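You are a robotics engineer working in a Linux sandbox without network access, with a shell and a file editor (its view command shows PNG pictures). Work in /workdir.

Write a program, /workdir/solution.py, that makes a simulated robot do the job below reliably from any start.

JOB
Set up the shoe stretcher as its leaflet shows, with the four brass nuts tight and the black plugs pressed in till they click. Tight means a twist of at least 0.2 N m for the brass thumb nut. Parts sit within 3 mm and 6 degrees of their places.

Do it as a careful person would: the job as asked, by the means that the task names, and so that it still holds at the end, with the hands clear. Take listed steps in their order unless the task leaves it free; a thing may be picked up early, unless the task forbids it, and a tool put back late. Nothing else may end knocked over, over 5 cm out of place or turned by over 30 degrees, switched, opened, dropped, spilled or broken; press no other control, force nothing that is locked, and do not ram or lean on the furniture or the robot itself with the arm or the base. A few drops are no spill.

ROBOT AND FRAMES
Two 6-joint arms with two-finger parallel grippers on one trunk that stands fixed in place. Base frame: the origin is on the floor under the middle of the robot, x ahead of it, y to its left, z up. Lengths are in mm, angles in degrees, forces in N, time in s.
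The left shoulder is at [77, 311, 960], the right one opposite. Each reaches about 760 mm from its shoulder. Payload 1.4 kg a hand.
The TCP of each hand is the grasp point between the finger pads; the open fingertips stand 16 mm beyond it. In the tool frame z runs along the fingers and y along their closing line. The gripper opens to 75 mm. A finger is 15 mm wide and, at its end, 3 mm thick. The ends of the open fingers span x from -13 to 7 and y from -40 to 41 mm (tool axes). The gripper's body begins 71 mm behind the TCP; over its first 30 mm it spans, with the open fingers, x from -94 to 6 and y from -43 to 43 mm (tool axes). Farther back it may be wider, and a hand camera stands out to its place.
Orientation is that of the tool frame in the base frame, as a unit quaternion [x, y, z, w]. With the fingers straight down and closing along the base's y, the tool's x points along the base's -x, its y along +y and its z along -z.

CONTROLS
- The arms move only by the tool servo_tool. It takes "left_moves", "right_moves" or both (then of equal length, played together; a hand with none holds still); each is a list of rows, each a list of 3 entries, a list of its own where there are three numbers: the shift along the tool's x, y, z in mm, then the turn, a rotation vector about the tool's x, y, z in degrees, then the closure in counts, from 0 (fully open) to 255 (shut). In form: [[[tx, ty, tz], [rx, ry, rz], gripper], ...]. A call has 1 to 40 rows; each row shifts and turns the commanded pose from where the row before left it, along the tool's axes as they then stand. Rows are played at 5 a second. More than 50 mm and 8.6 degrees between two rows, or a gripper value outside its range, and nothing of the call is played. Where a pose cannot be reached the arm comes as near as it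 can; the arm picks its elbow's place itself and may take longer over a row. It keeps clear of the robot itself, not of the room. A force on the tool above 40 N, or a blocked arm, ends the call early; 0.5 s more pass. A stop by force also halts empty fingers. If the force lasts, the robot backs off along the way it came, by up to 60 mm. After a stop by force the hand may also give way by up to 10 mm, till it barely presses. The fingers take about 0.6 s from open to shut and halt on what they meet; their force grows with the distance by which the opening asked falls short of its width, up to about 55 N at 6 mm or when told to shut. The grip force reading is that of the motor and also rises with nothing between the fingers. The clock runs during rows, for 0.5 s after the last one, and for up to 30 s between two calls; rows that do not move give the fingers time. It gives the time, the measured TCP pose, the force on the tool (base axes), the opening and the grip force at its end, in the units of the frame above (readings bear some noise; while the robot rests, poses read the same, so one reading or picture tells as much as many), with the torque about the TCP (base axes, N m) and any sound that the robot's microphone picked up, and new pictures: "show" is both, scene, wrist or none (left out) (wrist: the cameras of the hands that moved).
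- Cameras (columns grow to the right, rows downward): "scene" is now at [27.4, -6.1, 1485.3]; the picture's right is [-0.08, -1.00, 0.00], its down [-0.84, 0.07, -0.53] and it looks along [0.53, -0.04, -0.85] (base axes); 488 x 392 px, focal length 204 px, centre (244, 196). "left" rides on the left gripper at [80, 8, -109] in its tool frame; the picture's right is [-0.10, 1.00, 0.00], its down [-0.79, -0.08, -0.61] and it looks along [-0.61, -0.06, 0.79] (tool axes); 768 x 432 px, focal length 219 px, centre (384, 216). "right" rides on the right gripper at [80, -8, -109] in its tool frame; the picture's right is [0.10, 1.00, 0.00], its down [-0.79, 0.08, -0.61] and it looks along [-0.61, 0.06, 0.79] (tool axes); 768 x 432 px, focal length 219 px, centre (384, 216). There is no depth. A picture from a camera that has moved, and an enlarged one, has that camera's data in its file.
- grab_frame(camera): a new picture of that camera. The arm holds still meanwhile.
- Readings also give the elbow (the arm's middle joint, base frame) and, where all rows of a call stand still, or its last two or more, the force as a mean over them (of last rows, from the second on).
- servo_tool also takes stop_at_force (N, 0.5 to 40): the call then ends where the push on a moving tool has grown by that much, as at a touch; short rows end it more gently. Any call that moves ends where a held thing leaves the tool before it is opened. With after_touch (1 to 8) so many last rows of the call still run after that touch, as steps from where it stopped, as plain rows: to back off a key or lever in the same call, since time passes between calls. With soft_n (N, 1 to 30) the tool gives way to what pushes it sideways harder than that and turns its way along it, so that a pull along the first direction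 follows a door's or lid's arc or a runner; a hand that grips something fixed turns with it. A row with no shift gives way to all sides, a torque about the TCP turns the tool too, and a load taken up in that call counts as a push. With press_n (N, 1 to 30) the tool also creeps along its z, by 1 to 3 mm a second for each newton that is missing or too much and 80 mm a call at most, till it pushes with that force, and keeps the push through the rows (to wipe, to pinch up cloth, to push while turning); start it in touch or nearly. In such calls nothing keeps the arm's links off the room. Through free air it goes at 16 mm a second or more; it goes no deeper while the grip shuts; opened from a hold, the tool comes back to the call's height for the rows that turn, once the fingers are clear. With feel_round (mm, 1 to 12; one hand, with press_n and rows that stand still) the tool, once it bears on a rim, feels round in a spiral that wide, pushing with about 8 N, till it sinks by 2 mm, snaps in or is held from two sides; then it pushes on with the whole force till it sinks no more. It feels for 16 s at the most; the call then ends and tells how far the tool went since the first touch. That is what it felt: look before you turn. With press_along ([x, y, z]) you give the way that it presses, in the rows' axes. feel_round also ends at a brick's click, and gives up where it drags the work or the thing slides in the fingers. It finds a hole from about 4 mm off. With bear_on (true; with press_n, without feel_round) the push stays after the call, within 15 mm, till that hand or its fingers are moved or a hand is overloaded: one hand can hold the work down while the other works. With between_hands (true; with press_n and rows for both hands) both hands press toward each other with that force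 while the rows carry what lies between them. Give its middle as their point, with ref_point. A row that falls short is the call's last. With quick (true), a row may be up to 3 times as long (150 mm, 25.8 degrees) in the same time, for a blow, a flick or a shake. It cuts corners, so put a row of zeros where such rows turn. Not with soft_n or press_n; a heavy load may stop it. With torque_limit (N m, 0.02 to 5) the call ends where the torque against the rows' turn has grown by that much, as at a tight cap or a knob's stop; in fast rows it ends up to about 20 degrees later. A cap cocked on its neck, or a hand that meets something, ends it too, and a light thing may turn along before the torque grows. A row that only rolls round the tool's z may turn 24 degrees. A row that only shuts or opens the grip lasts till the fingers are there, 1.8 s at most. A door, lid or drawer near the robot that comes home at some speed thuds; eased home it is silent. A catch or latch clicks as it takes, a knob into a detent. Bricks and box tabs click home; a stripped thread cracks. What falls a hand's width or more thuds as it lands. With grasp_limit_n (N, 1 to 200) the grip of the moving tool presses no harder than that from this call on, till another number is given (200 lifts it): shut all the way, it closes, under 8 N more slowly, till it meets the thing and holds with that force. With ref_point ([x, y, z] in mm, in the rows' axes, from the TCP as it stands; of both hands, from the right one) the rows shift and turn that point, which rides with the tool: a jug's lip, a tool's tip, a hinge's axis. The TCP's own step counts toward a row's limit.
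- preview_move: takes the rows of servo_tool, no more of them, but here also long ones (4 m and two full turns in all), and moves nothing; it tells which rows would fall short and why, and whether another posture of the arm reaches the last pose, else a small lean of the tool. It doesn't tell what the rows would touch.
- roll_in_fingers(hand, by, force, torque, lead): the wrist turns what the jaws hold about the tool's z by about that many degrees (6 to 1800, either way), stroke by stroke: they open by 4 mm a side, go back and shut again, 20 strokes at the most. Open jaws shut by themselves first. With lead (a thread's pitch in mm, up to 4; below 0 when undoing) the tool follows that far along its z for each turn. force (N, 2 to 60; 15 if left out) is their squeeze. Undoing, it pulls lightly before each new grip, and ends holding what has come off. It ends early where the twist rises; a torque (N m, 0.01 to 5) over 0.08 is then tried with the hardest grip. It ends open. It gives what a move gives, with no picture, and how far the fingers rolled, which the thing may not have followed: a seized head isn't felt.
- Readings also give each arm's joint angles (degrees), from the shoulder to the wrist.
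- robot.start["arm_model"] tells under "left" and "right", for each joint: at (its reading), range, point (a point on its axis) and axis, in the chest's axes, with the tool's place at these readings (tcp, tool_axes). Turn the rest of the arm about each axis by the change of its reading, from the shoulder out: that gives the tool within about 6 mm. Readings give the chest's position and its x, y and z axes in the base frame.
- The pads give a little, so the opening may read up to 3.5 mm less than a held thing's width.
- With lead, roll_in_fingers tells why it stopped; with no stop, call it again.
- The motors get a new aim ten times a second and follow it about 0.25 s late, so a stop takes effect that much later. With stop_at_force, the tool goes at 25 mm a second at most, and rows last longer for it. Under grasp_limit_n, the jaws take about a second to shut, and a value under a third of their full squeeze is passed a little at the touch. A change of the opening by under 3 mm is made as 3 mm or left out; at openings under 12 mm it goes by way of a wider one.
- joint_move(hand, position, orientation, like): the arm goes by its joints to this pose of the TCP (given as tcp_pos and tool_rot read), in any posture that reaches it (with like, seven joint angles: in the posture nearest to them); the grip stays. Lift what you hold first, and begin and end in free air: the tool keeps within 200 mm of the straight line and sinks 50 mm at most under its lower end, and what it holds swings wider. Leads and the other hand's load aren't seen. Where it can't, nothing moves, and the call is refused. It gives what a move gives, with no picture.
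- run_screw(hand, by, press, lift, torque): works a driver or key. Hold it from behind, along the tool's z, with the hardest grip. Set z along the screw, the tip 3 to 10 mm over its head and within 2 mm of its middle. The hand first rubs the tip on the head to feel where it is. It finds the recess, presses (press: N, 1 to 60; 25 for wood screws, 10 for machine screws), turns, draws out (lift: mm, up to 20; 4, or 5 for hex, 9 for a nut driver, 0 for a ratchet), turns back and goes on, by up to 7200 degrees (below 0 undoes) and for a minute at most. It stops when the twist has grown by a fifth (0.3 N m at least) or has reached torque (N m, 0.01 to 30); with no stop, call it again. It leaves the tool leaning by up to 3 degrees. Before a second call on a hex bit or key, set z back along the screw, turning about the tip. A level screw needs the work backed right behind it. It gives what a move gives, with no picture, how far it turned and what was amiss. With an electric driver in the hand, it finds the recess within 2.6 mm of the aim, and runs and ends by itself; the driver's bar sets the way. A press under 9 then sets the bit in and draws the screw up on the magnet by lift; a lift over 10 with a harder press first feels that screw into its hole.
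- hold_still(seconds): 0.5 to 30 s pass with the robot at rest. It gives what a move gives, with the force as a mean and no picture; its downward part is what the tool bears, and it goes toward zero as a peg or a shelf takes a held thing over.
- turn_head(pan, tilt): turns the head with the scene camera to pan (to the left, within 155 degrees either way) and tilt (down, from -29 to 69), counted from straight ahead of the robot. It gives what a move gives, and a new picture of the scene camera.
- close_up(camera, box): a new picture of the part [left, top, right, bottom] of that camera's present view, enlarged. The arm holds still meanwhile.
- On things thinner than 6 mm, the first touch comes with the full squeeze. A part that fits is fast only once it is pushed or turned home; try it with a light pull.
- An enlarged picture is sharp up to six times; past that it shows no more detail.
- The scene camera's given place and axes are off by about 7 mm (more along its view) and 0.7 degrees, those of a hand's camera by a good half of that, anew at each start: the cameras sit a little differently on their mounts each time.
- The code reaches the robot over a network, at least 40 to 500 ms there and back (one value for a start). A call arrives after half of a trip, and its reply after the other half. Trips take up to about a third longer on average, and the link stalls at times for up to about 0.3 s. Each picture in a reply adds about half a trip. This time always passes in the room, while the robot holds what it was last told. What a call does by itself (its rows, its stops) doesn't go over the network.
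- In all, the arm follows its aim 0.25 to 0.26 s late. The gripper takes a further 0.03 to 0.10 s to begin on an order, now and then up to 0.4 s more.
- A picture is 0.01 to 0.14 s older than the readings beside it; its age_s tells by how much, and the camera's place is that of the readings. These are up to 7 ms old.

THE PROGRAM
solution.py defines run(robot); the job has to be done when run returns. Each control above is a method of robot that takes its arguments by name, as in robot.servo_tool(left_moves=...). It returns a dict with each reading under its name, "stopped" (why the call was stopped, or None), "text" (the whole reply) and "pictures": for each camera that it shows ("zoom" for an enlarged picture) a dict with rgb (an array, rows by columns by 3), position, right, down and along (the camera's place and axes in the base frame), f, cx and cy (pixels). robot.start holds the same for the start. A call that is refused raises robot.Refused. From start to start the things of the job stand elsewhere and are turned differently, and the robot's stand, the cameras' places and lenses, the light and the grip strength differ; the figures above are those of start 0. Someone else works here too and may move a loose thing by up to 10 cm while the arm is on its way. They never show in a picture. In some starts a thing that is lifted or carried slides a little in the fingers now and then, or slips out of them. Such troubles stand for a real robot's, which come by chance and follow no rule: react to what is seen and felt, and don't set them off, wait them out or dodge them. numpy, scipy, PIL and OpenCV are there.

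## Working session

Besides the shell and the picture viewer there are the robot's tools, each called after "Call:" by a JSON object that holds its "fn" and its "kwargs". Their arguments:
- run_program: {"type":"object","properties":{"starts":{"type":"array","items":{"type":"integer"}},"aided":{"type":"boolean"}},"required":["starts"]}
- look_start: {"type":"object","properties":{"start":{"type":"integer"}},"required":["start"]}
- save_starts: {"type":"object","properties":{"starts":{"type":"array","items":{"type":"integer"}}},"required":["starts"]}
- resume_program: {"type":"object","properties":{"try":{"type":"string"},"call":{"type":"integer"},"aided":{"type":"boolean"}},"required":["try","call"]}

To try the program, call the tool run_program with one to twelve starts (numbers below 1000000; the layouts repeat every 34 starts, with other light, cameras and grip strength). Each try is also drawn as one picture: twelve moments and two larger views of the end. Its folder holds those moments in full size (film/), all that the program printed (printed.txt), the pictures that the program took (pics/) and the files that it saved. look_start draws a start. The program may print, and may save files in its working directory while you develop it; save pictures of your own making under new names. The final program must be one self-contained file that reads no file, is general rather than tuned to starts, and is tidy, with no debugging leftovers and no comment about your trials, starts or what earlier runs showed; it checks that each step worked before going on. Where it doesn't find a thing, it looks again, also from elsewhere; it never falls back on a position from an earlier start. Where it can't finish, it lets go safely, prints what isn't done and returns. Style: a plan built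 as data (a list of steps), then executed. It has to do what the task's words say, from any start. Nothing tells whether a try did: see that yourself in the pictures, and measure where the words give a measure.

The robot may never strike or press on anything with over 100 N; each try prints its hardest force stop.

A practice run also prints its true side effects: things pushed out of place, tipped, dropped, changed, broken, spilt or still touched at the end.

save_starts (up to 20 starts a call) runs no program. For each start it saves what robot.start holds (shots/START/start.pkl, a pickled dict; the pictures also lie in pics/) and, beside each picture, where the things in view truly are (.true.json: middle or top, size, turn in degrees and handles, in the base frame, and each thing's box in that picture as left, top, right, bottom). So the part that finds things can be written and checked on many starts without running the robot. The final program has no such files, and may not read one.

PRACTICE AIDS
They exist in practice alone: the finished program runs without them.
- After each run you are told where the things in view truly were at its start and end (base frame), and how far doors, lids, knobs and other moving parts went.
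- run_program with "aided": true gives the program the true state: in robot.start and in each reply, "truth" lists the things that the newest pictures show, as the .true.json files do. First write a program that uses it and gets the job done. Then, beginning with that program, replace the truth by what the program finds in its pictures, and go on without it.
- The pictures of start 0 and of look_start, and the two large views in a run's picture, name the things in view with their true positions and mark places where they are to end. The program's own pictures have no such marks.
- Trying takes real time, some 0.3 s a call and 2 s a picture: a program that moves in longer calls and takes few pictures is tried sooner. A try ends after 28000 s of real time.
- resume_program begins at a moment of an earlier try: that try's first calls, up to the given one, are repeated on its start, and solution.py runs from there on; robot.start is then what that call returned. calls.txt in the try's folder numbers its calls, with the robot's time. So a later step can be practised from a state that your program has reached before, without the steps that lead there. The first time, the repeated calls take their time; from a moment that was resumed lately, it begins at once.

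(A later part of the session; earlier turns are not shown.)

```bash
cd /workdir; cat src/d_arm.py src/e_search.py
```

```text
# ---------------------------------------------------------------- the arms

SIDES = {"left": -1, "right": 1}
LOWEST = np.array([-148, -88, 20, -88, 2, -118.])
HIGHEST = np.array([173, 118, 175, 88, 178, 118.])
PARKED = np.array([-60, -10, 105, 75, 90, 0.])
UPPER_ARM, FOREARM, ELBOW_OFFSET, WRIST, TCP = 264., 245., 60., 74., (44., 0., 166.4)
STIFFNESS = np.radians([80, 80, 80, 10, 10, 10])
MASSES = ((1, (0, 0, 130), 1.4), (2, (-50, 0, 125), 1.), (3, (0, 0, 50), .45), (4, (0, 0, 30), .4),
          (5, (0, 0, 70), .7))


class Trouble(Exception):
    """Something did not go as planned."""


def links(sign, q):
    """The frames of the six links and of the tool, in the robot's base frame."""
    steps = (shift(60, -300 * sign, 960) @ turn("z", sign * q[..., 0]), shift(x=20) @ turn("y", q[..., 1]),
             shift(z=UPPER_ARM) @ turn("y", q[..., 2]), shift(-ELBOW_OFFSET, 0, FOREARM) @ turn("y", q[..., 3]),
             shift(z=WRIST) @ turn("x", sign * (q[..., 4] - 90)), turn("z", sign * q[..., 5]), shift(*TCP))
    frames = [steps[0]]
    for step in steps[1:]:
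        frames.append(frames[-1] @ step)
    return frames


def angles(sign, tool):
    """The joint angles for a tool pose in the robot's base frame; NaN beyond reach."""
    wrist = (tool @ shift(*np.negative(TCP)))[..., :3, 3] - (60, -300 * sign, 960)
    swing = np.degrees(np.arctan2(wrist[..., 1], wrist[..., 0]))
    local = turn("z", -swing) @ tool
    aside = -np.degrees(np.arcsin(np.clip(local[..., 1, 2], -1, 1)))
    pitch = np.arctan2(local[..., 0, 2], local[..., 2, 2]) % (2 * np.pi)
    out = np.hypot(wrist[..., 0], wrist[..., 1]) - 20 - WRIST * np.sin(pitch)
    up = wrist[..., 2] - WRIST * np.cos(pitch)
    fore = np.hypot(FOREARM, ELBOW_OFFSET)
    cosine = (out ** 2 + up ** 2 - UPPER_ARM ** 2 - fore ** 2) / (2 * UPPER_ARM * fore)
    bend = np.arccos(np.where(np.abs(cosine) <= 1, cosine, np.nan))
    shoulder = np.degrees(np.arctan2(out, up) - np.arctan2(fore * np.sin(bend), UPPER_ARM + fore * np.cos(bend)))
    elbow = np.degrees(bend + np.arctan2(ELBOW_OFFSET, FOREARM))
    roll = heading(turn("x", -aside) @ turn("y", -np.degrees(pitch)) @ local)
    return np.stack([sign * swing, shoulder, elbow, np.degrees(pitch) - shoulder - elbow, 90 + sign * aside,
                     sign * roll], -1)


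def joint_axes(sign, frames):
    return [factor * link[..., :3, k] for link, k, factor in zip(frames, (2, 1, 1, 1, 0, 2), (sign, 1, 1, 1, sign, sign))]


def gravity(sign, q):
    """The torque (N m) of the arm's weight on each joint."""
    frames = links(sign, q)
    axes, torque = joint_axes(sign, frames), np.zeros(q.shape)
    for k, centre, mass in MASSES:
        place = (frames[k] @ np.append(centre, 1))[..., :3]
        for j in range(1, k + 1):
            arm = place - frames[j][..., :3, 3]
            torque[..., j] += mass * 9.81e-3 * (arm[..., 0] * axes[j][..., 1] - arm[..., 1] * axes[j][..., 0])
    return torque


def within(q, margin=3.):
    return ((q > LOWEST + margin) & (q < HIGHEST - margin)).all(-1)


def hand_pose(yaw, tilt):
    """Fingers down and closing across the heading yaw, leaning by tilt so that they point along it."""
    return turn("z", yaw) @ turn("y", 180 - np.asarray(tilt, float))


class Calibration:
    """Where a hand and its camera truly are for given joint readings, learnt from views of the plate.

    The unknowns: each joint's offset, sag under load and play, the camera's mount, and the arm's base."""

    USUAL = np.r_[np.zeros(6), 0, .06, .06, .45, .45, 0, -.15, -.08, -.02, -.07, -.12, -.08, np.zeros(12)]
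    DOUBT = spread(1, 1.5, 1.5, 2.5, 2.5, 2.5, .001, .05, .05, .25, .25, .001, *[.05] * 6,
                   3, 3, 3, .4, .4, .4, 9, 9, 9, .6, .6, 1)
    WOBBLE = spread(.45, .45, .45, .1, .1, .1)

    def __init__(self, sign, base):
        self.sign, self.base = sign, base
        self.mount = frame(np.array([[.0998 * sign, -.7882, -.6073], [.995, .0791 * sign, .0609 * sign],
                                     [0, -.6103, .7922]]), (80, -7.8 * sign, -109.4))
        self.mount = twist(untwist(self.mount))
        self.values, self.doubt = self.USUAL.copy(), self.DOUBT.copy()
        self.views, self.finger_views = [], []

    def tool(self, q, play, load=None, values=None):
        v = self.values if values is None else values
        load = gravity(self.sign, q) if load is None else load
        true = q + v[..., :6] + v[..., 6:12] * load + v[..., 12:18] * play
        return twist(v[..., 24:30]) @ self.base @ links(self.sign, true)[6]

    def robot(self):
        return twist(self.values[24:30]) @ self.base

    def frames(self, q):
        true = q + self.values[:6] + self.values[6:12] * gravity(self.sign, q)
        return [self.robot() @ link for link in links(self.sign, true)]

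    def camera(self, values=None):
        return self.mount @ twist((self.values if values is None else values)[..., 18:24])

    def joints(self, tool, play=0.):
        v = self.values
        true = angles(self.sign, inv(self.robot()) @ tool)
        return true - v[:6] - v[6:12] * gravity(self.sign, true - v[:6]) - v[12:18] * play

    def varied(self):
        return self.values + np.vstack([np.zeros(30), .01 * np.eye(30)])

    def camera_doubt(self, q, play):
        """The covariance of the camera's pose, in its own frame."""
        cameras = self.tool(q, play, values=self.varied()) @ self.camera(self.varied())
        slope = untwist(inv(cameras[0]) @ cameras[1:]).T / .01
        return slope @ self.doubt @ slope.T + carried(self.WOBBLE, self.mount)

    def learn(self, q, play, fit):
        """Takes in a fit of the plate."""
        wobble = carried(self.WOBBLE, self.mount @ fit.pose)
        told = np.linalg.inv(np.linalg.inv(fit.told + 1e-6 * np.eye(6)) + wobble)
        self.views.append((q, play.copy(), gravity(self.sign, q), fit.pose, np.linalg.cholesky(told).T))
        self.solve()

    def learn_fingers(self, fit):
        """Takes in a fit of the hand's own fingertips."""
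        told = np.linalg.inv(np.linalg.inv(fit.told + 1e-6 * np.eye(6)) + spread(.3, .2, .3, .3, .3, .3))
        self.finger_views.append((fit.pose, np.linalg.cholesky(told).T))
        self.solve()

    def solve(self):
        prior = np.linalg.inv(self.DOUBT)
        for _ in range(3):
            varied, misses = self.varied()[:, None], []
            if self.views:
                q, play, load, pose, root = (np.array(column) for column in zip(*self.views))
                miss = untwist(self.tool(q, play, load, varied) @ self.camera(varied) @ pose)
                misses.append((root @ miss[..., None])[..., 0])
            if self.finger_views:
                pose, root = (np.array(column) for column in zip(*self.finger_views))
                misses.append((root @ untwist(self.camera(varied) @ pose)[..., None])[..., 0])
            miss = np.concatenate(misses, 1)
            slope = ((miss[1:] - miss[0]) / .01).reshape(30, -1).T
            trust = np.repeat(1 / (1 + (miss[0] ** 2).sum(1) / 30), 6)
            self.doubt = np.linalg.inv(prior + slope.T @ (trust[:, None] * slope))
            self.values = self.values - self.doubt @ (slope.T @ (trust * miss[0].ravel()) + prior @ (self.values - self.USUAL))


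def lag(sign, q, way):
    """How far a joint's command must lead it to move it that way against its friction."""
    load = gravity(sign, q)
    return way * (np.array([.3, .65, 1., 1.1, 1., .78]) + (0, .11, 0, .1, .1, 0) * np.abs(load)) - (0, .03, 0, 0, 0, 0) * load


class Arm:
    """One arm: its readings, its commanded pose, and moves that allow for its friction."""

    def __init__(self, link, name):
        self.link, self.name, self.sign = link, name, SIDES[name]
        self.q, self.play, self.grip, self.white = None, np.zeros(6), 0, None
        self.calibration, self.bias = Calibration(self.sign, np.eye(4)), np.zeros(3)

    def read(self, reply):
        self.measured = frame(Rotation.from_quat(reply[self.name + "_tool_rot"]).as_matrix(), reply[self.name + "_tcp_pos"])
        coarse = np.delete(np.array(reply[self.name + "_joint angles"], float), 2)
        tools = links(self.sign, coarse + np.vstack([np.zeros(6), .01 * np.eye(6)]))[6]
        scale = 1 / np.array([.1, .1, .1, .035, .035, .035])
        slope = (untwist(inv(tools[0]) @ tools[1:]) * scale).T / .01
        miss = untwist(inv(tools[0]) @ self.measured) * scale
        q = coarse + np.linalg.solve(slope.T @ slope + np.eye(6) / .03 ** 2, slope.T @ miss)
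        if self.q is None:
            self.command = self.measured
        else:
            self.play = np.clip(self.play + (q - self.q) / .12, -1, 1)
        self.q, self.gap = q, reply[self.name + "_finger_gap"]
        self.force = np.array(reply.get(self.name + "_mean force", reply[self.name + "_force"]))
        self.torque = np.array(reply[self.name + "_ft_torque"])

    def tool(self):
        return self.calibration.tool(self.q, self.play)

    def camera(self):
        return self.tool() @ self.calibration.camera()

    def send(self, commands, grip=None, rest=2, **options):
        """Plays commanded joint angles, one row each; the reason if the robot stopped."""
        self.grip = self.grip if grip is None else grip
        poses = list(links(self.sign, np.array(commands))[6]) if len(commands) else []
        rows = []
        for pose in poses:
            step = untwist(inv(self.command) @ pose)
            n = int(max(np.linalg.norm(step[:3]) / 45, np.linalg.norm(step[3:]) / 8)) + 1
            for k in range(n, 0, -1):
                step = untwist(inv(self.command) @ pose) / k
                rows.append([step[:3].tolist(), step[3:].tolist(), self.grip])
                self.command = self.command @ twist(step)
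        rows += [[[0, 0, 0], [0, 0, 0], self.grip]] * rest
        for first in range(0, len(rows), 40):
            reply = self.link.call("servo_tool", **{self.name + "_moves": rows[first:first + 40]}, **options)
            if reply["stopped"]:
                self.relax()
                return reply["stopped"]
        return None

    def relax(self):
        """Makes the pose where the hand stands the commanded one."""
        self.command = self.measured
        self.link.call("joint_move", hand=self.name, position=self.command[:3, 3].tolist(),
                       orientation=Rotation.from_matrix(self.command[:3, :3]).as_quat().tolist())

    def yielding(self, q, point, force, torque=(0, 0, 0)):
        """How far the commands must lead the soft joints for the hand to exert this wrench at a world point."""
        frames, robot = links(self.sign, q), inv(self.calibration.base)
        point, force, torque = at(robot, point), robot[:3, :3] @ force, robot[:3, :3] @ torque
        return np.stack([(axis * (np.cross(point - link[..., :3, 3], force) / 1000 + torque)).sum(-1)
                         for link, axis in zip(frames, joint_axes(self.sign, frames))], -1) / STIFFNESS

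    def lead(self, path):
        """The commands that take the joints along a path of joint angles."""
        where, way, ways = self.q.copy(), np.zeros(6), []
        for q in path:
            moves = np.abs(q - where) > (.04, .04, .05, .1, .1, .2)
            way = np.where(moves, np.sign(q - where), way)
            where = np.where(moves, q, where)
            ways.append(way)
        return path + lag(self.sign, path, np.array(ways))

    def swing_path(self, start, end, step=30.):
        tools = links(self.sign, start + np.linspace(0, 1, 9)[:, None] * (end - start))[6]
        moves = untwist(inv(tools[:-1]) @ tools[1:])
        length = np.maximum(np.linalg.norm(moves[:, :3], axis=1), 5 * np.linalg.norm(moves[:, 3:], axis=1)).sum()
        return start + np.linspace(0, 1, int(length / step) + 2)[1:, None] * (end - start)

    def line_path(self, start, end, step):
        move = untwist(inv(start) @ end)
        n = int(max(np.linalg.norm(move[:3]), 3 * np.linalg.norm(move[3:])) / step) + 1
        poses = start @ twist(np.linspace(0, 1, n + 1)[:, None] * move)
        path = self.calibration.joints(poses)
        return self.calibration.joints(poses[1:], np.clip(self.play + (path[1:] - path[0]) / .12, -1, 1))

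    def swing(self, q, **options):
        return self.send(self.lead(self.swing_path(self.q, q)), **options)

    def line(self, end, step=8., **options):
        return self.send(self.lead(self.line_path(self.tool(), end, step)), **options)

    def set_grip(self, gap, **options):
        return self.send([], int(round(np.clip(255 * (1 - gap / 75), 0, 255))), **{"rest": 4} | options)

    def look(self, points=None):
        """A picture of the hand's camera, enlarged to the given world points."""
        if points is None:
            return View(self.link.call("grab_frame", camera=self.name)["pictures"][self.name], self.white)
        return self.link.zoom(self.name, at(inv(self.camera()), points), self.white)


class Link:
    """The robot, with every reply passed on to the arms."""

    def __init__(self, robot):
        self.robot, self.heard = robot, []
        self.lenses = {name: View(picture, np.ones(3)) for name, picture in robot.start["pictures"].items()}
        self.arms = {name: Arm(self, name) for name in SIDES}
        for arm in self.arms.values():
            arm.read(robot.start)

    def call(self, control, **arguments):
        reply = getattr(self.robot, control)(**arguments)
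        if "left_tcp_pos" in reply:
            for arm in self.arms.values():
                arm.read(reply)
        return reply

    def zoom(self, camera, points, white):
        """A picture enlarged to points given in the camera's frame."""
        lens = self.lenses[camera]
        pixels = np.clip(lens.pixels(points), 0, lens.size)
        half = lens.size * np.clip((np.ptp(pixels, axis=0) / lens.size).max(), 1 / 6, 1) / 2
        middle = np.clip((pixels.min(0) + pixels.max(0)) / 2, half, lens.size - half)
        corners = [int(round(v)) for v in (*(middle - half), *(middle + half))]
        return View(self.call("close_up", camera=camera, box=corners)["pictures"]["zoom"], white)

    def overview(self, points):
        """One large picture of the head's camera, joined from enlargements, that shows the points (base frame)."""
        picture = self.call("grab_frame", camera="scene")["pictures"]["scene"]
        lens, zoom = View(picture), 5
        pixels = np.clip(lens.pixels(at(inv(lens.given), points)), 0, lens.size)
        tile = lens.size // zoom
        count = np.minimum(np.ceil(np.ptp(pixels, axis=0) / (tile - 1)), zoom).astype(int)
        size = count * (tile - 1) + 1
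        corner = np.clip((pixels.min(0) + pixels.max(0) - size) / 2, 0, lens.size - size).astype(int)
        whole = dict(picture, rgb=np.zeros((*(size[::-1] * zoom), 3), np.uint8), f=lens.f * zoom,
                     cx=(picture["cx"] - corner[0]) * zoom, cy=(picture["cy"] - corner[1]) * zoom)
        for place in np.ndindex(*count):
            first = corner + place * (tile - 1)
            part = self.call("close_up", camera="scene", box=[*first.tolist(), *(first + tile).tolist()])["pictures"]["zoom"]
            k = whole["f"] / part["f"]
            move = [[k, 0, whole["cx"] - .5 - k * (part["cx"] - .5)], [0, k, whole["cy"] - .5 - k * (part["cy"] - .5)]]
            same = picture["rgb"][first[1]:first[1] + tile[1], first[0]:first[0] + tile[0]]
            cv2.warpAffine(cv2.convertScaleAbs(part["rgb"], alpha=same.mean() / part["rgb"].mean()), np.array(move),
                           whole["rgb"].shape[1::-1], whole["rgb"], cv2.INTER_LINEAR, cv2.BORDER_TRANSPARENT)
        return whole


# ---------------------------------------------------------------- finding the parts

RESTING = {kind: shift(-shape.centre[0], -shape.centre[1]) for kind, shape in SHAPES.items()}
RESTING["plug"] = shift(z=9) @ turn("y", -90) @ shift(z=-4)
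STOCK = {kind: 1 if "toe" in kind else 4 if kind in ("plug", "nut") else 2 for kind in SHAPES}
CELL, SURE = 2., 1.32
SEARCHED = (-260, -520), (310, 520)


def resting(kind, x, y, yaw, floor=TABLE):
    """The pose of a loose part with its middle at x, y; a plug lies with its stem along yaw."""
    return shift(x, y, floor) @ turn("z", yaw) @ RESTING[kind]


def spot(kind, pose):
    """The x, y and yaw of a loose part."""
    flat = pose @ inv(RESTING[kind])
    return flat[0, 3], flat[1, 3], heading(flat)


def disc(radius):
    n = 2 * int(round(radius / CELL)) + 1
    return cv2.getStructuringElement(cv2.MORPH_ELLIPSE, (n, n))


def polygon(shape, corners):
    mask = np.zeros(shape, np.uint8)
    hull = cv2.convexHull(np.round(16 * corners[:, 1::-1]).astype(np.int32))
    return cv2.fillConvexPoly(mask, hull, 1, shift=4)


class Plan:
    """A view redrawn on a level plane of the world; rows run along x and columns along y."""

    def __init__(self, view, camera, low, high, z, cover=()):
        self.low, self.z, self.eye = np.array(low, float), z, camera[:3, 3]
        x, y = np.meshgrid(*(np.arange(a, b, CELL) for a, b in zip(low, high)), indexing="ij")
        self.points = np.stack([x, y, z + 0 * x], -1)
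        seen = at(inv(camera), self.points.reshape(-1, 3)).reshape(self.points.shape)
        self.rgb, self.valid = view.sample(view.pixels(seen)), view.shows(seen, 1)
        for shape, pose in cover:
            for solid in shape.solids:
                self.valid[self.valid] = ~solid.hides(inv(pose)[:3, 3], at(inv(pose), seen[self.valid]), 1.)
        self.light = np.where(self.valid, np.log(self.rgb.min(-1) + 8), 0).astype(np.float32)
        ground = cv2.morphologyEx(cv2.medianBlur(self.light, 3), cv2.MORPH_CLOSE, np.ones((31, 31), np.uint8))
        self.ground = cv2.blur(cv2.morphologyEx(ground, cv2.MORPH_OPEN, np.ones((21, 21), np.uint8)), (9, 9))
        self.colourless = ramp(tones(self.rgb)[1], .11, .05)

    def cells(self, points):
        """Where world points appear in the plan."""
        ray = points - self.eye
        return (self.eye[:2] + ray[..., :2] * (self.z - self.eye[2]) / np.minimum(ray[..., 2:], -1) - self.low) / CELL

    def likeness(self, stuff):
        if stuff == "black":
            return ramp(np.log(self.rgb.max(-1) + 8) - self.ground, -.5, -1.) * self.colourless
        if stuff == "grey":
            return ramp(np.abs(self.light - self.ground), .06, .2) * self.colourless
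        return likeness(stuff, self.rgb)

    def pits(self):
        light = np.log(self.rgb.sum(-1) + 24)
        return ramp(cv2.morphologyEx(light, cv2.MORPH_BLACKHAT, disc(8)), .25, .8) * self.valid


def suggest(view, camera, kind, low, high, floor, cover):
    """Rough poses with their middles between low and high where the view looks like this kind of part."""
    shape = SHAPES[kind]
    stuff, reach = shape.solids[0].stuff, shape.radius + 30
    top = floor + (9 if kind == "plug" else shape.points[:, 2].max())
    plan = Plan(view, camera, np.subtract(low, reach), np.add(high, reach), top, cover)
    like, pits = plan.likeness(stuff) * plan.valid, plan.pits().astype(np.float32)
    like = np.where(plan.valid, like, .3).astype(np.float32)
    if stuff == "grey":
        seeds = cv2.dilate(np.uint8((pits > .5) & (cv2.blur(plan.colourless, (11, 11)) > .8)), disc(18))
    else:
        seeds = cv2.morphologyEx(np.uint8(like > .5), cv2.MORPH_OPEN, disc(4))
        if stuff == "black":
            seeds &= 1 - cv2.dilate(cv2.erode(seeds, disc(22)), disc(26))
        seeds = cv2.dilate(seeds, disc(6))
    half, found = int(reach / CELL), []
    seeds[:half], seeds[-half:], seeds[:, :half], seeds[:, -half:] = 0, 0, 0, 0
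    for rows, columns in ndimage.find_objects(ndimage.label(seeds)[0]):
        around = slice(rows.start - half, rows.stop + half), slice(columns.start - half, columns.stop + half)
        middle = plan.points[rows, columns].mean((0, 1))
        yaws = np.arange(0, 360, 360 if kind == "nut" else 5 if "toe" in kind else 10)
        scores = []
        for yaw in yaws:
            pose = resting(kind, *middle[:2], yaw, floor)
            origin, size = plan.cells(middle) - half, (2 * half + 1,) * 2
            pieces = [polygon(size, plan.cells(at(pose, solid.points)) - origin) for solid in shape.solids]
            body = np.max(pieces, 0)
            holes = sum((polygon(size, plan.cells(at(pose, rim[0] - rim[2])) - origin) for rim in shape.rims), 0 * body)
            ring = cv2.dilate(body, disc(6)) - cv2.dilate(body, disc(2))
            weights = (body > holes) / body.sum() - .7 * ring / ring.sum()
            score = cv2.matchTemplate(like[around], weights.astype(np.float32), cv2.TM_CCORR)
            if shape.rims:
                weights = holes / holes.sum() - 3 * (body > cv2.dilate(holes, disc(2))) / body.sum()
                score += (.9 if stuff == "grey" else .3) * cv2.matchTemplate(pits[around], weights.astype(np.float32), cv2.TM_CCORR)
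            scores.append(score * seeds[rows, columns])
        scores = np.array(scores)
        peaks = scores == ndimage.maximum_filter(scores, (7, 9, 9), mode=("wrap", "nearest", "nearest"))
        peaks = np.argwhere(peaks & (scores > max(.5, scores.max() - .3)))
        for k, i, j in sorted(peaks, key=lambda peak: -scores[tuple(peak)])[:8]:
            found.append((scores[k, i, j], resting(kind, *plan.points[rows, columns][i, j, :2], yaws[k], floor)))
    return found


def settle(view, camera, kind, pose, cover, loose=4., floor=TABLE):
    """Fits a resting part to the view; gives its pose in the world and the fit."""
    doubt = carried(spread(loose, loose, 1, .5, .5, 0.01 if kind == "nut" else 2 * loose), RESTING[kind])
    fit = track(view, SHAPES[kind], inv(camera) @ pose, doubt, cover, [w for w in (9, 5, 3) if w < 1.5 * loose] + [1.5, 1])
    return resting(kind, *spot(kind, camera @ fit.pose), floor), fit


class Part:
    def __init__(self, kind, pose, merit=1.):
        self.kind, self.pose, self.merit = kind, pose, merit
        self.floor, self.fitted = TABLE, False

    @property
    def shape(self):
        return SHAPES[self.kind]

    def middle(self):
        return at(self.pose, self.shape.centre)

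    def overlaps(self, other):
        return any((solid.planes @ np.append(at(inv(a.pose), b.middle()), 1)).max() < 5
                   for a, b in ((self, other), (other, self)) for solid in a.shape.solids)


def find_parts(view, camera, kinds, low, high, cover=(), floor=TABLE):
    """The parts of these kinds that the view shows, the surest first."""
    found = []
    for kind in kinds:
        for score, pose in suggest(view, camera, kind, low, high, floor, cover):
            pose, fit = settle(view, camera, kind, pose, cover, floor=floor)
            rims = fit.holes if SHAPES[kind].rims else fit.share
            found.append(Part(kind, pose, fit.share + .5 * rims + .5 * min(score, 1)))
    kept = []
    for part in sorted(found, key=lambda part: -part.merit):
        if not any(part.overlaps(other) for other in kept):
            kept.append(part)
    return kept


def find_plate(view, height=757.):
    """The pose of the base plate in the head's camera, or None."""
    plan = Plan(view, view.given, (150, -500), (850, 500), height)
    red = cv2.morphologyEx(np.uint8(plan.valid * plan.likeness("red") > .5), cv2.MORPH_OPEN, disc(10))
    labels, count = ndimage.label(red)
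    if not count:
        return None
    cells = plan.points[labels == np.bincount(labels.ravel())[1:].argmax() + 1][:, :2]
    (x, y), _, angle = cv2.minAreaRect(cells.astype(np.float32))
    guess = inv(view.given) @ shift(x, y, height) @ turn("z", (angle + 45) % 90 - 45)
    fit = track(view, PLATE, guess, spread(15, 15, 15, .7, .7, 3), (), (14, 9, 6, 3, 1.5, 1))
    return fit.pose if fit.share > .5 else None
```

```bash
cd /workdir; cat src/f_room.py src/g_plans.py
```

```text
# ---------------------------------------------------------------- the room

AREA = (-400, -620), (460, 640)
SLAB = Shape([Solid(box((-200, 168), (-430, 430), (797, 858)), step=100)])


def survey_table(view, camera, known):
    """Where the table is, and how tall the unknown things on it can be at most."""
    plan = Plan(view, camera, *AREA, TABLE, [(SLAB, inv(view.given) @ shift(20))])
    smooth = cv2.GaussianBlur(np.log(plan.rgb + 8), (0, 0), .6)
    rough = cv2.morphologyEx(smooth, cv2.MORPH_GRADIENT, disc(2)).max(-1)
    plain = plan.valid & (rough < .035 + 2 * np.percentile(rough[plan.valid], 25)) & (plan.colourless > .5)
    own = np.max([polygon(plain.shape, plan.cells(at(pose, solid.points)))
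                  for shape, pose in known for solid in shape.solids], 0)
    own = cv2.dilate(own, disc(10)) > 0
    labels = ndimage.label(cv2.morphologyEx(np.uint8(plain | own), cv2.MORPH_OPEN, disc(12)) > own)[0]
    touches = np.bincount(labels[cv2.dilate(np.uint8(own), disc(4)) > 0], minlength=labels.max() + 1)
    touches[0] = 0
    table = polygon(plain.shape, np.argwhere((touches > .12 * touches.sum())[labels]))
    strange = 1 - cv2.dilate(np.uint8((touches > 10)[labels] | own), disc(2))
    standing = cv2.morphologyEx(strange * plan.valid, cv2.MORPH_OPEN, disc(4)) & cv2.erode(table, disc(10))
    heights, eye = np.full(plain.shape, TABLE, np.float32), ((plan.eye[:2] - plan.low) / CELL)[::-1]
    for z in np.arange(TABLE + 6, 250, 6):
        heights[standing > 0] = z
        k = (plan.eye[2] - TABLE) / (plan.eye[2] - z)
        standing &= cv2.warpAffine(strange, np.c_[k * np.eye(2), (1 - k) * eye], plain.shape[::-1],
                                   flags=cv2.INTER_NEAREST | cv2.WARP_INVERSE_MAP, borderValue=1)
    return table > 0, heights


class Relief:
    """The heights of everything on the table, widened by each of several margins."""

    MARGINS = np.array([0, 1, 2, 3, 4, 6, 8, 11, 15])

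    def __init__(self, clutter, things):
        self.heights = cv2.resize(np.int16(10 * clutter), None, fx=CELL, fy=CELL, interpolation=cv2.INTER_NEAREST)
        for shape, pose in things:
            for solid in shape.solids:
                points = at(pose, solid.points)
                cells = points[:, :2] - AREA[0]
                low = np.clip(cells.min(0) - 1, 0, self.heights.shape).astype(int)
                patch = self.heights[low[0]:int(max(cells[:, 0].max(), 0)) + 2, low[1]:int(max(cells[:, 1].max(), 0)) + 2]
                if patch.size:
                    np.maximum(patch, int(10 * points[:, 2].max()), out=patch, where=polygon(patch.shape, cells - low) > 0)
        layer, layers = self.heights, []
        for margin in range(self.MARGINS[-1] + 1):
            layers += [layer] * (margin in self.MARGINS)
            layer = cv2.dilate(layer, cv2.getStructuringElement((cv2.MORPH_CROSS, cv2.MORPH_RECT)[margin % 2], (3, 3)))
        self.layers = np.stack(layers, -1).reshape(-1, len(layers))

    def cells(self, points):
        i, j = np.moveaxis(np.clip(points[..., :2] - AREA[0] + .5, 0, np.subtract(self.heights.shape, 1)).astype(int), -1, 0)
        return i * self.heights.shape[1] + j

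    def room(self, points, need, slack):
        """How many margins each set of points keeps, passing above things by need plus slack times the margin."""
        cells, spare = self.cells(points), 10 * (points[..., 2] - need)
        slack = 10 * np.broadcast_to(slack, spare.shape)
        close = np.nonzero(self.layers[cells, -1] + slack * self.MARGINS[-1] > spare)
        kept = np.full(spare.shape, len(self.MARGINS))
        kept[close] = (self.layers[cells[close]] + slack[close][:, None] * self.MARGINS <= spare[close][:, None]).sum(1)
        return kept.min(-1)


def ball(radius, centre, n=30):
    z, around = np.linspace(-1, 1, n), np.arange(n) * 2.4
    return centre + radius * np.c_[np.sqrt(1 - z * z) * np.cos(around), np.sqrt(1 - z * z) * np.sin(around), z]


FINGER = np.vstack([np.vstack([piece, Solid(piece, step=step).samples]) for piece, step in zip(finger(1, 0), (5, 12, 16))])
FINGER = FINGER[np.unique(np.round(FINGER / 2.5), axis=0, return_index=True)[1]]
FINGER = FINGER[FINGER[:, 2] > -57]


def finger_points(gaps):
    return np.concatenate([(FINGER + np.multiply.outer(gaps, (0, .5, 0))[..., None, :]) * (1, side, 1) for side in (1, -1)], -2)


def body_points(arm, frames):
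    """Points on the palm, the camera, the wrist and the forearm."""
    camera = arm.calibration.mount @ shift(z=-11)
    hand = [box(np.linspace(-94, 6.5, 8), np.linspace(-42, 42, 7), (-56,)), box((-94, 6.5), np.linspace(-42, 42, 7), (-86,)),
            at(camera, box(*[(-13, 0, 13)] * 3)), np.linspace((10, 0, -114), camera[:3, 3] - (15, 0, 0), 6),
            lathe([(30, -110), (30, -140)], -44, n=8), ball(42, (-44, 0, -166))]
    return np.concatenate([at(frames[6], np.vstack(hand)), at(frames[3], box((-90, -55), (-32, 0, 32), (35, 75, 115))),
                           at(frames[2], lathe([(42, z) for z in (130, 190, 245, 275)], -ELBOW_OFFSET, n=8))], -2)


class Room:
    """What is known of the table and the things on it."""

    def __init__(self, table, clutter, parts, arms):
        self.table, self.clutter, self.parts, self.arms = table, clutter, parts, arms

    def things(self, without=None):
        return [(FITTINGS, np.eye(4))] + [(part.shape, part.pose) for part in self.parts if part is not without]

    def relief(self, without=None, tallest=np.inf):
        robot = [(SLAB, arm.calibration.robot()) for arm in self.arms]
        return Relief(np.minimum(self.clutter, tallest), self.things(without) + robot + [(PLATE, np.eye(4))])

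    def free_spots(self, relief, radius, count=30):
        """Places on the table with this much space round them, the most spacious first."""
        free = self.table & (relief.heights[::int(CELL), ::int(CELL)] <= 10 * TABLE)
        space, spots = CELL * ndimage.distance_transform_edt(free), []
        x, y = np.meshgrid(*(np.arange(a, b, CELL) for a, b in zip(*AREA)), indexing="ij")
        shoulders = [at(arm.calibration.robot(), (60, -300 * arm.sign, 0)) for arm in self.arms]
        space *= np.min([np.hypot(x - sx, y - sy) for sx, sy, _ in shoulders], 0) < 560
        while len(spots) < count and space.max() > radius:
            k = np.unravel_index(space.argmax(), space.shape)
            spots.append((x[k], y[k]))
            space[np.hypot(x - x[k], y - y[k]) < 45] = 0
        return spots


# ---------------------------------------------------------------- planning grasps and ways

ROOM_COST = np.array([np.inf, 14, 6, 3, 1.6, 1, .5, .25, .1, 0])
OPENINGS = ((15, .2), (11, .5), (8, 1), (5.5, 2.5))
REGRASP, HOVER = 2.5, 40.
BITE = (-2, 0, 9)
TILTS = np.arange(-30, 56, 5)
# Where along a part its sides are gripped, and how far above its underside the fingertips end.
GRIPS = {"heel riser": ((14, 4, 28), (2.5,)), "heel block": ((14, 4, 28), (12, 19)), "instep block": ((10, 2), (3,)),
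         "wedge": ((-8, 8), (9, 15)), "inner toe": ((62, 50, 74), (8, 13)), "outer toe": ((45, 56, 34), (8, 13))}


def square_holds(kind):
    """Firm holds on a resting part: x, y, the fingers' heading, their tilts, the tips' height, and a cost."""
    if kind == "nut":
        return [(x, 0, 0, TILTS, low, .4 * (x != 0) + .6 * (low > 4)) for x in (0, -4, 3) for low in (3.5, 6.5)]
    if kind == "plug":
        return [(-6, 0, 180, (-35, -33), 2.2, 0), (-1, 0, 0, (48, 52, 55), 2.2, .5)]
    xs, lows = GRIPS[kind.replace("left ", "").replace("right ", "")]
    solid = SHAPES[kind].solids[0]
    rim, found = solid.samples[(solid.samples[:, 2] < .1) & (np.abs(solid.along[:, 0]) > .7)], []
    for rank, x in enumerate(xs):
        near = rim[np.abs(rim[:, 0] - x) < 7]
        slope, y = np.mean([np.polyfit(side[:, 0] - x, side[:, 1], 1) for side in (near[near[:, 1] > 0], near[near[:, 1] < 0])], 0)
        found += [(x, y, np.degrees(slope) + back, TILTS, low, .3 * rank + .4 * (low > lows[0]))
                  for back in (0, 180) for low in lows]
    if kind == "wedge":
        found += [(9.5, 0, yaw, TILTS, low, .4 * (low > lows[0]) - .5) for yaw in (90, 270) for low in lows]
    middle = SHAPES[kind].centre
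    return [(x - middle[0], y - middle[1], *rest) for x, y, *rest in found]


def rough_holds(kind):
    """Holds that only serve to move a part to a better place: as above, and a sideways lean."""
    low = {"plug": 2.5, "nut": 3.5}.get(kind) or square_holds(kind)[0][4]
    yaws = {"nut": [0], "plug": range(0, 360, 15), "wedge": range(0, 360, 15), "instep block": range(0, 360, 15)}.get(
        kind, [back + skew for back in (0, 180) for skew in (-24, -12, 0, 12, 24)])
    for yaw in yaws:
        skew = min(abs(wrap(2 * yaw)) / 2, 12 + abs(wrap(4 * yaw)) / 4)
        ahead = turn("z", yaw)[:2, 0]
        for back, aside in ((0, 0), (-5, 0), (0, 12), (0, -12), (0, 24), (0, -24))[:4 if kind == "plug" else 6]:
            yield (*(back * ahead), yaw, (-15, -5, 10, 25, 40, 50, 56), low, .3 + min(skew / 6, 3) + abs(aside) / 4 - back / 5, aside)


class Grasps:
    """The poses of the tool in a part's frame that grip it; a firm one is square enough to fit the part with."""

    def __init__(self, kind):
        points, rows = at(RESTING[kind], SURFACES[kind]), []
        holds = [(*hold, 0, True) for hold in square_holds(kind)] + [(*hold, False) for hold in rough_holds(kind)]
        for x, y, yaw, tilts, low, cost, aside, firm in holds:
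            place = shift(x, y) @ turn("z", yaw)
            local = at(inv(place), points)
            across = local[np.abs(local[:, 0]) < 35, 1]
            width = np.ptp(across) + 10 * np.radians(abs(aside)) * (kind != "plug")
            for hand in turn("x", aside) @ hand_pose(0, np.array(tilts)):
                lowest = at(hand, box((-5, 6.5), (-width / 2 - 8, width / 2 + 8), (16,)))[:, 2].min()
                bite = at(hand, BITE)
                pose = place @ shift(-bite[0], (across.min() + across.max()) / 2 - bite[1], low - lowest) @ hand
                if at(pose, (0, 0, 16))[2] < points[:, 2].max() - 5:
                    rows.append((inv(RESTING[kind]) @ pose, width, cost, firm))
        self.pose, self.width, self.cost, self.firm = (np.array(column) for column in zip(*rows))


SURFACES = {kind: np.vstack([np.vstack([solid.points, solid.samples[::3], solid.centre]) for solid in shape.solids])
            for kind, shape in SHAPES.items()}
GRASPS = {kind: Grasps(kind) for kind in SHAPES}


def spins(kind, seated):
    """The turns about its own axis that leave a part as it is, as far as a grasp goes."""
    return turn("z", np.arange(0, 360, 15. if seated else 10.) if kind == "nut" or kind == "plug" and seated else np.zeros(1))


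def assess(arm, relief, tools, width, rise=HOVER):
    """What it costs to come straight down to each tool pose, and how wide the fingers should be there."""
    cost, gap = np.full(tools.shape[:-2], np.inf), np.zeros(tools.shape[:-2])
    q = arm.calibration.joints(tools)
    ok = within(q) & (tools[..., 2, 2] < -.2)
    ok[ok] = within(arm.calibration.joints(shift(z=rise) @ tools[ok]))
    width = np.broadcast_to(width, ok.shape)
    for k in np.array_split(np.argwhere(ok), ok.sum() // 1000 + 1):
        k = tuple(k.T)
        frames = arm.calibration.frames(q[k])
        body = ROOM_COST[relief.room(body_points(arm, frames), 3, 1)]
        reach = np.linalg.norm(finger_points(0.)[:, ::2], axis=1)
        gaps = np.minimum([width[k] + more for more, _ in OPENINGS], 75)
        fingers = [ROOM_COST[relief.room(at(frames[6], finger_points(wide)), 1 + reach / 50, ramp(reach, 40, 200))]
                   + extra + 3 * ramp(wide - width[k], more, 0) + np.where(wide < width[k] + 2, np.inf, 0)
                   for wide, (more, extra) in zip(gaps, OPENINGS)]
        limits = np.minimum(q[k] - LOWEST, HIGHEST - q[k])
        cramped = 2 * ramp(limits[:, 2:], np.array([25, 14, 14, 14]), 3).max(1)
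        steep = (np.degrees(np.arccos(np.clip(-frames[6][:, 2, 2], -1, 1))) / 55) ** 2 + .3 * frames[6][:, 2, 0].clip(0)
        cost[k] = body + np.min(fingers, 0) + cramped + steep
        gap[k] = np.take_along_axis(gaps, np.argmin(fingers, 0)[None], 0)[0]
    return cost, gap


def best_spin(arm, relief, kind, poses, grasps, widths, seated=False):
    """For each pose of a part and each grasp: the cost, the tool's pose and the opening."""
    tools = poses[:, None, None] @ spins(kind, seated)[:, None] @ grasps
    cost, gap = assess(arm, relief, tools, widths)
    i, j = np.indices((len(poses), len(grasps)))
    k = cost.argmin(1)
    return cost[i, k, j], tools[i, k, j], gap[i, k, j]


class Route:
    """The cheapest way of a part to its seat: which hand takes it how, and where it may be set down on the way."""

    def __init__(self, room, relief, part, seat):
        kind, grasps = part.kind, GRASPS[part.kind]

        def costs(poses, wanted, seated=False):
            """By arm, pose and grasp."""
            table = np.full((len(room.arms), len(poses), len(grasps.cost)), np.inf)
            for arm, row, k in zip(room.arms, table, np.broadcast_to(wanted, table.shape[::2])):
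                if k.any():
                    row[:, k] = best_spin(arm, relief, kind, poses, grasps.pose[k], grasps.width[k], seated)[0]
            return table

        def cheapest(table, count):
            return np.isfinite(table) & (table <= np.sort(table, None)[count])

        take = costs(part.pose[None], True)[:, 0] + grasps.cost
        fit = costs(seat[None], grasps.firm, True)[:, 0] + grasps.cost
        total, self.stops, self.rest = take + fit, np.zeros((0, 4, 4)), np.zeros(0)
        if total.min() > 3 + REGRASP:
            spots = room.free_spots(relief, 14 + min(SHAPES[kind].radius, 34), 8 if kind == "nut" else 30)
            stops = np.array([resting(kind, x, y, yaw) for x, y in spots
                              for yaw in range(0, 360, 360 if kind == "nut" else 20)]).reshape(-1, 4, 4)
            stops = stops[relief.room(at(stops, SURFACES[kind]), -.5, 0) >= 7]
            rest = (costs(stops, cheapest(fit, 7)) + fit[:, None]).min((0, 2)) + REGRASP
            k = np.argsort(rest)[:40]
            self.stops, self.rest = stops[k], rest[k]
            total = np.minimum(total, take + (costs(self.stops, cheapest(take, 30)) + self.rest[:, None]).min(1, initial=np.inf))
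            if total.min() > 6 + 2 * REGRASP:
                k = np.r_[k[:15], np.arange(len(stops))[::len(stops) // 45 * 2 + 1]]
                self.stops, rest = stops[k], rest[k]
                legs = costs(self.stops, (grasps.cost < .4) | cheapest(take, 30))
                onward = (legs + rest[:, None]).min(1, keepdims=True, initial=np.inf)
                self.rest = np.minimum(rest, (legs + onward).min((0, 2)) + REGRASP)
                total = np.minimum(total, take + (legs + self.rest[:, None]).min(1, initial=np.inf))
        a, g = np.unravel_index(total.argmin(), total.shape)
        self.cost, self.arm, self.grasp, self.width = total[a, g], room.arms[a], grasps.pose[g], grasps.width[g]
        self.direct = self.cost == take[a, g] + fit[a, g]
        self.take, self.fit, self.firm = take.min(), fit.min(), grasps.firm[g]


def hand_room(arm, relief, q, gap, held):
    """The margins that the hand, and the points that it holds, keep on their way at these joint angles."""
    frames = arm.calibration.frames(q)
    points = np.concatenate([body_points(arm, frames), at(frames[6], np.vstack([finger_points(gap), held]))], -2)
    return np.where(within(q, 1), relief.room(points, 3, 1), -1)


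def plan_way(arm, relief, end, gap, held):
    """Joint angles from where the arm stands to end: straight up, over whatever is between, and straight down."""
    def climb(q):
        tool = arm.calibration.frames(q)[6]
        path = arm.calibration.joints(shift(z=np.arange(0, 170, 10.)) @ tool)
        path += q - path[0] if within(path[0], -5) else 0
        path[0] = q
        room = np.minimum(hand_room(arm, relief, np.nan_to_num(path), gap, held), len(Relief.MARGINS))
        room[1:][np.cumsum(~within(path[1:], 1)) > 0] = -2
        return path[:room.argmax() + 1], max(room.max(), 0)

    (up, first), (down, last) = climb(arm.q), climb(end)
    drawn_in = [np.r_[q[0], PARKED[1:4], q[4:]] for q in (up[-1], down[-1])]
    lifts = np.arange(0, 60, 2.)[:, None] * (0, -1, 0, 0, 0, 0)
    for spare in (0, 2, 4, 9):
        for corners in ([up[-1], down[-1]], [up[-1], *drawn_in, down[-1]]):
            path = np.vstack([up[-1:], *(arm.swing_path(a, b, 15) for a, b in zip(corners, corners[1:]))])
            way = np.arange(len(path))
            wanted = np.minimum(np.minimum(first + way // 2, last + way[::-1] // 2), len(Relief.MARGINS)) - spare
            clear = np.array([hand_room(arm, relief, q + lifts, gap, held) for q in path]) >= wanted[:, None]
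            lift = np.where(clear.any(1), clear.argmax(1), np.inf)
            lift = (lift[:, None] - np.maximum(np.abs(way[:, None] - way) - 1, 0)).max(0)
            if np.isfinite(lift).all() and clear[way, lift.astype(int)].all():
                over = path + lifts[lift.astype(int)]
                return np.vstack([up[1:][::-2][::-1], arm.swing_path(up[-1], over[0]), over[1:][::-2][::-1],
                                  arm.swing_path(over[-1], down[-1]), down[:-1][::2][::-1]])
    raise Trouble("no way for the hand was found")
```

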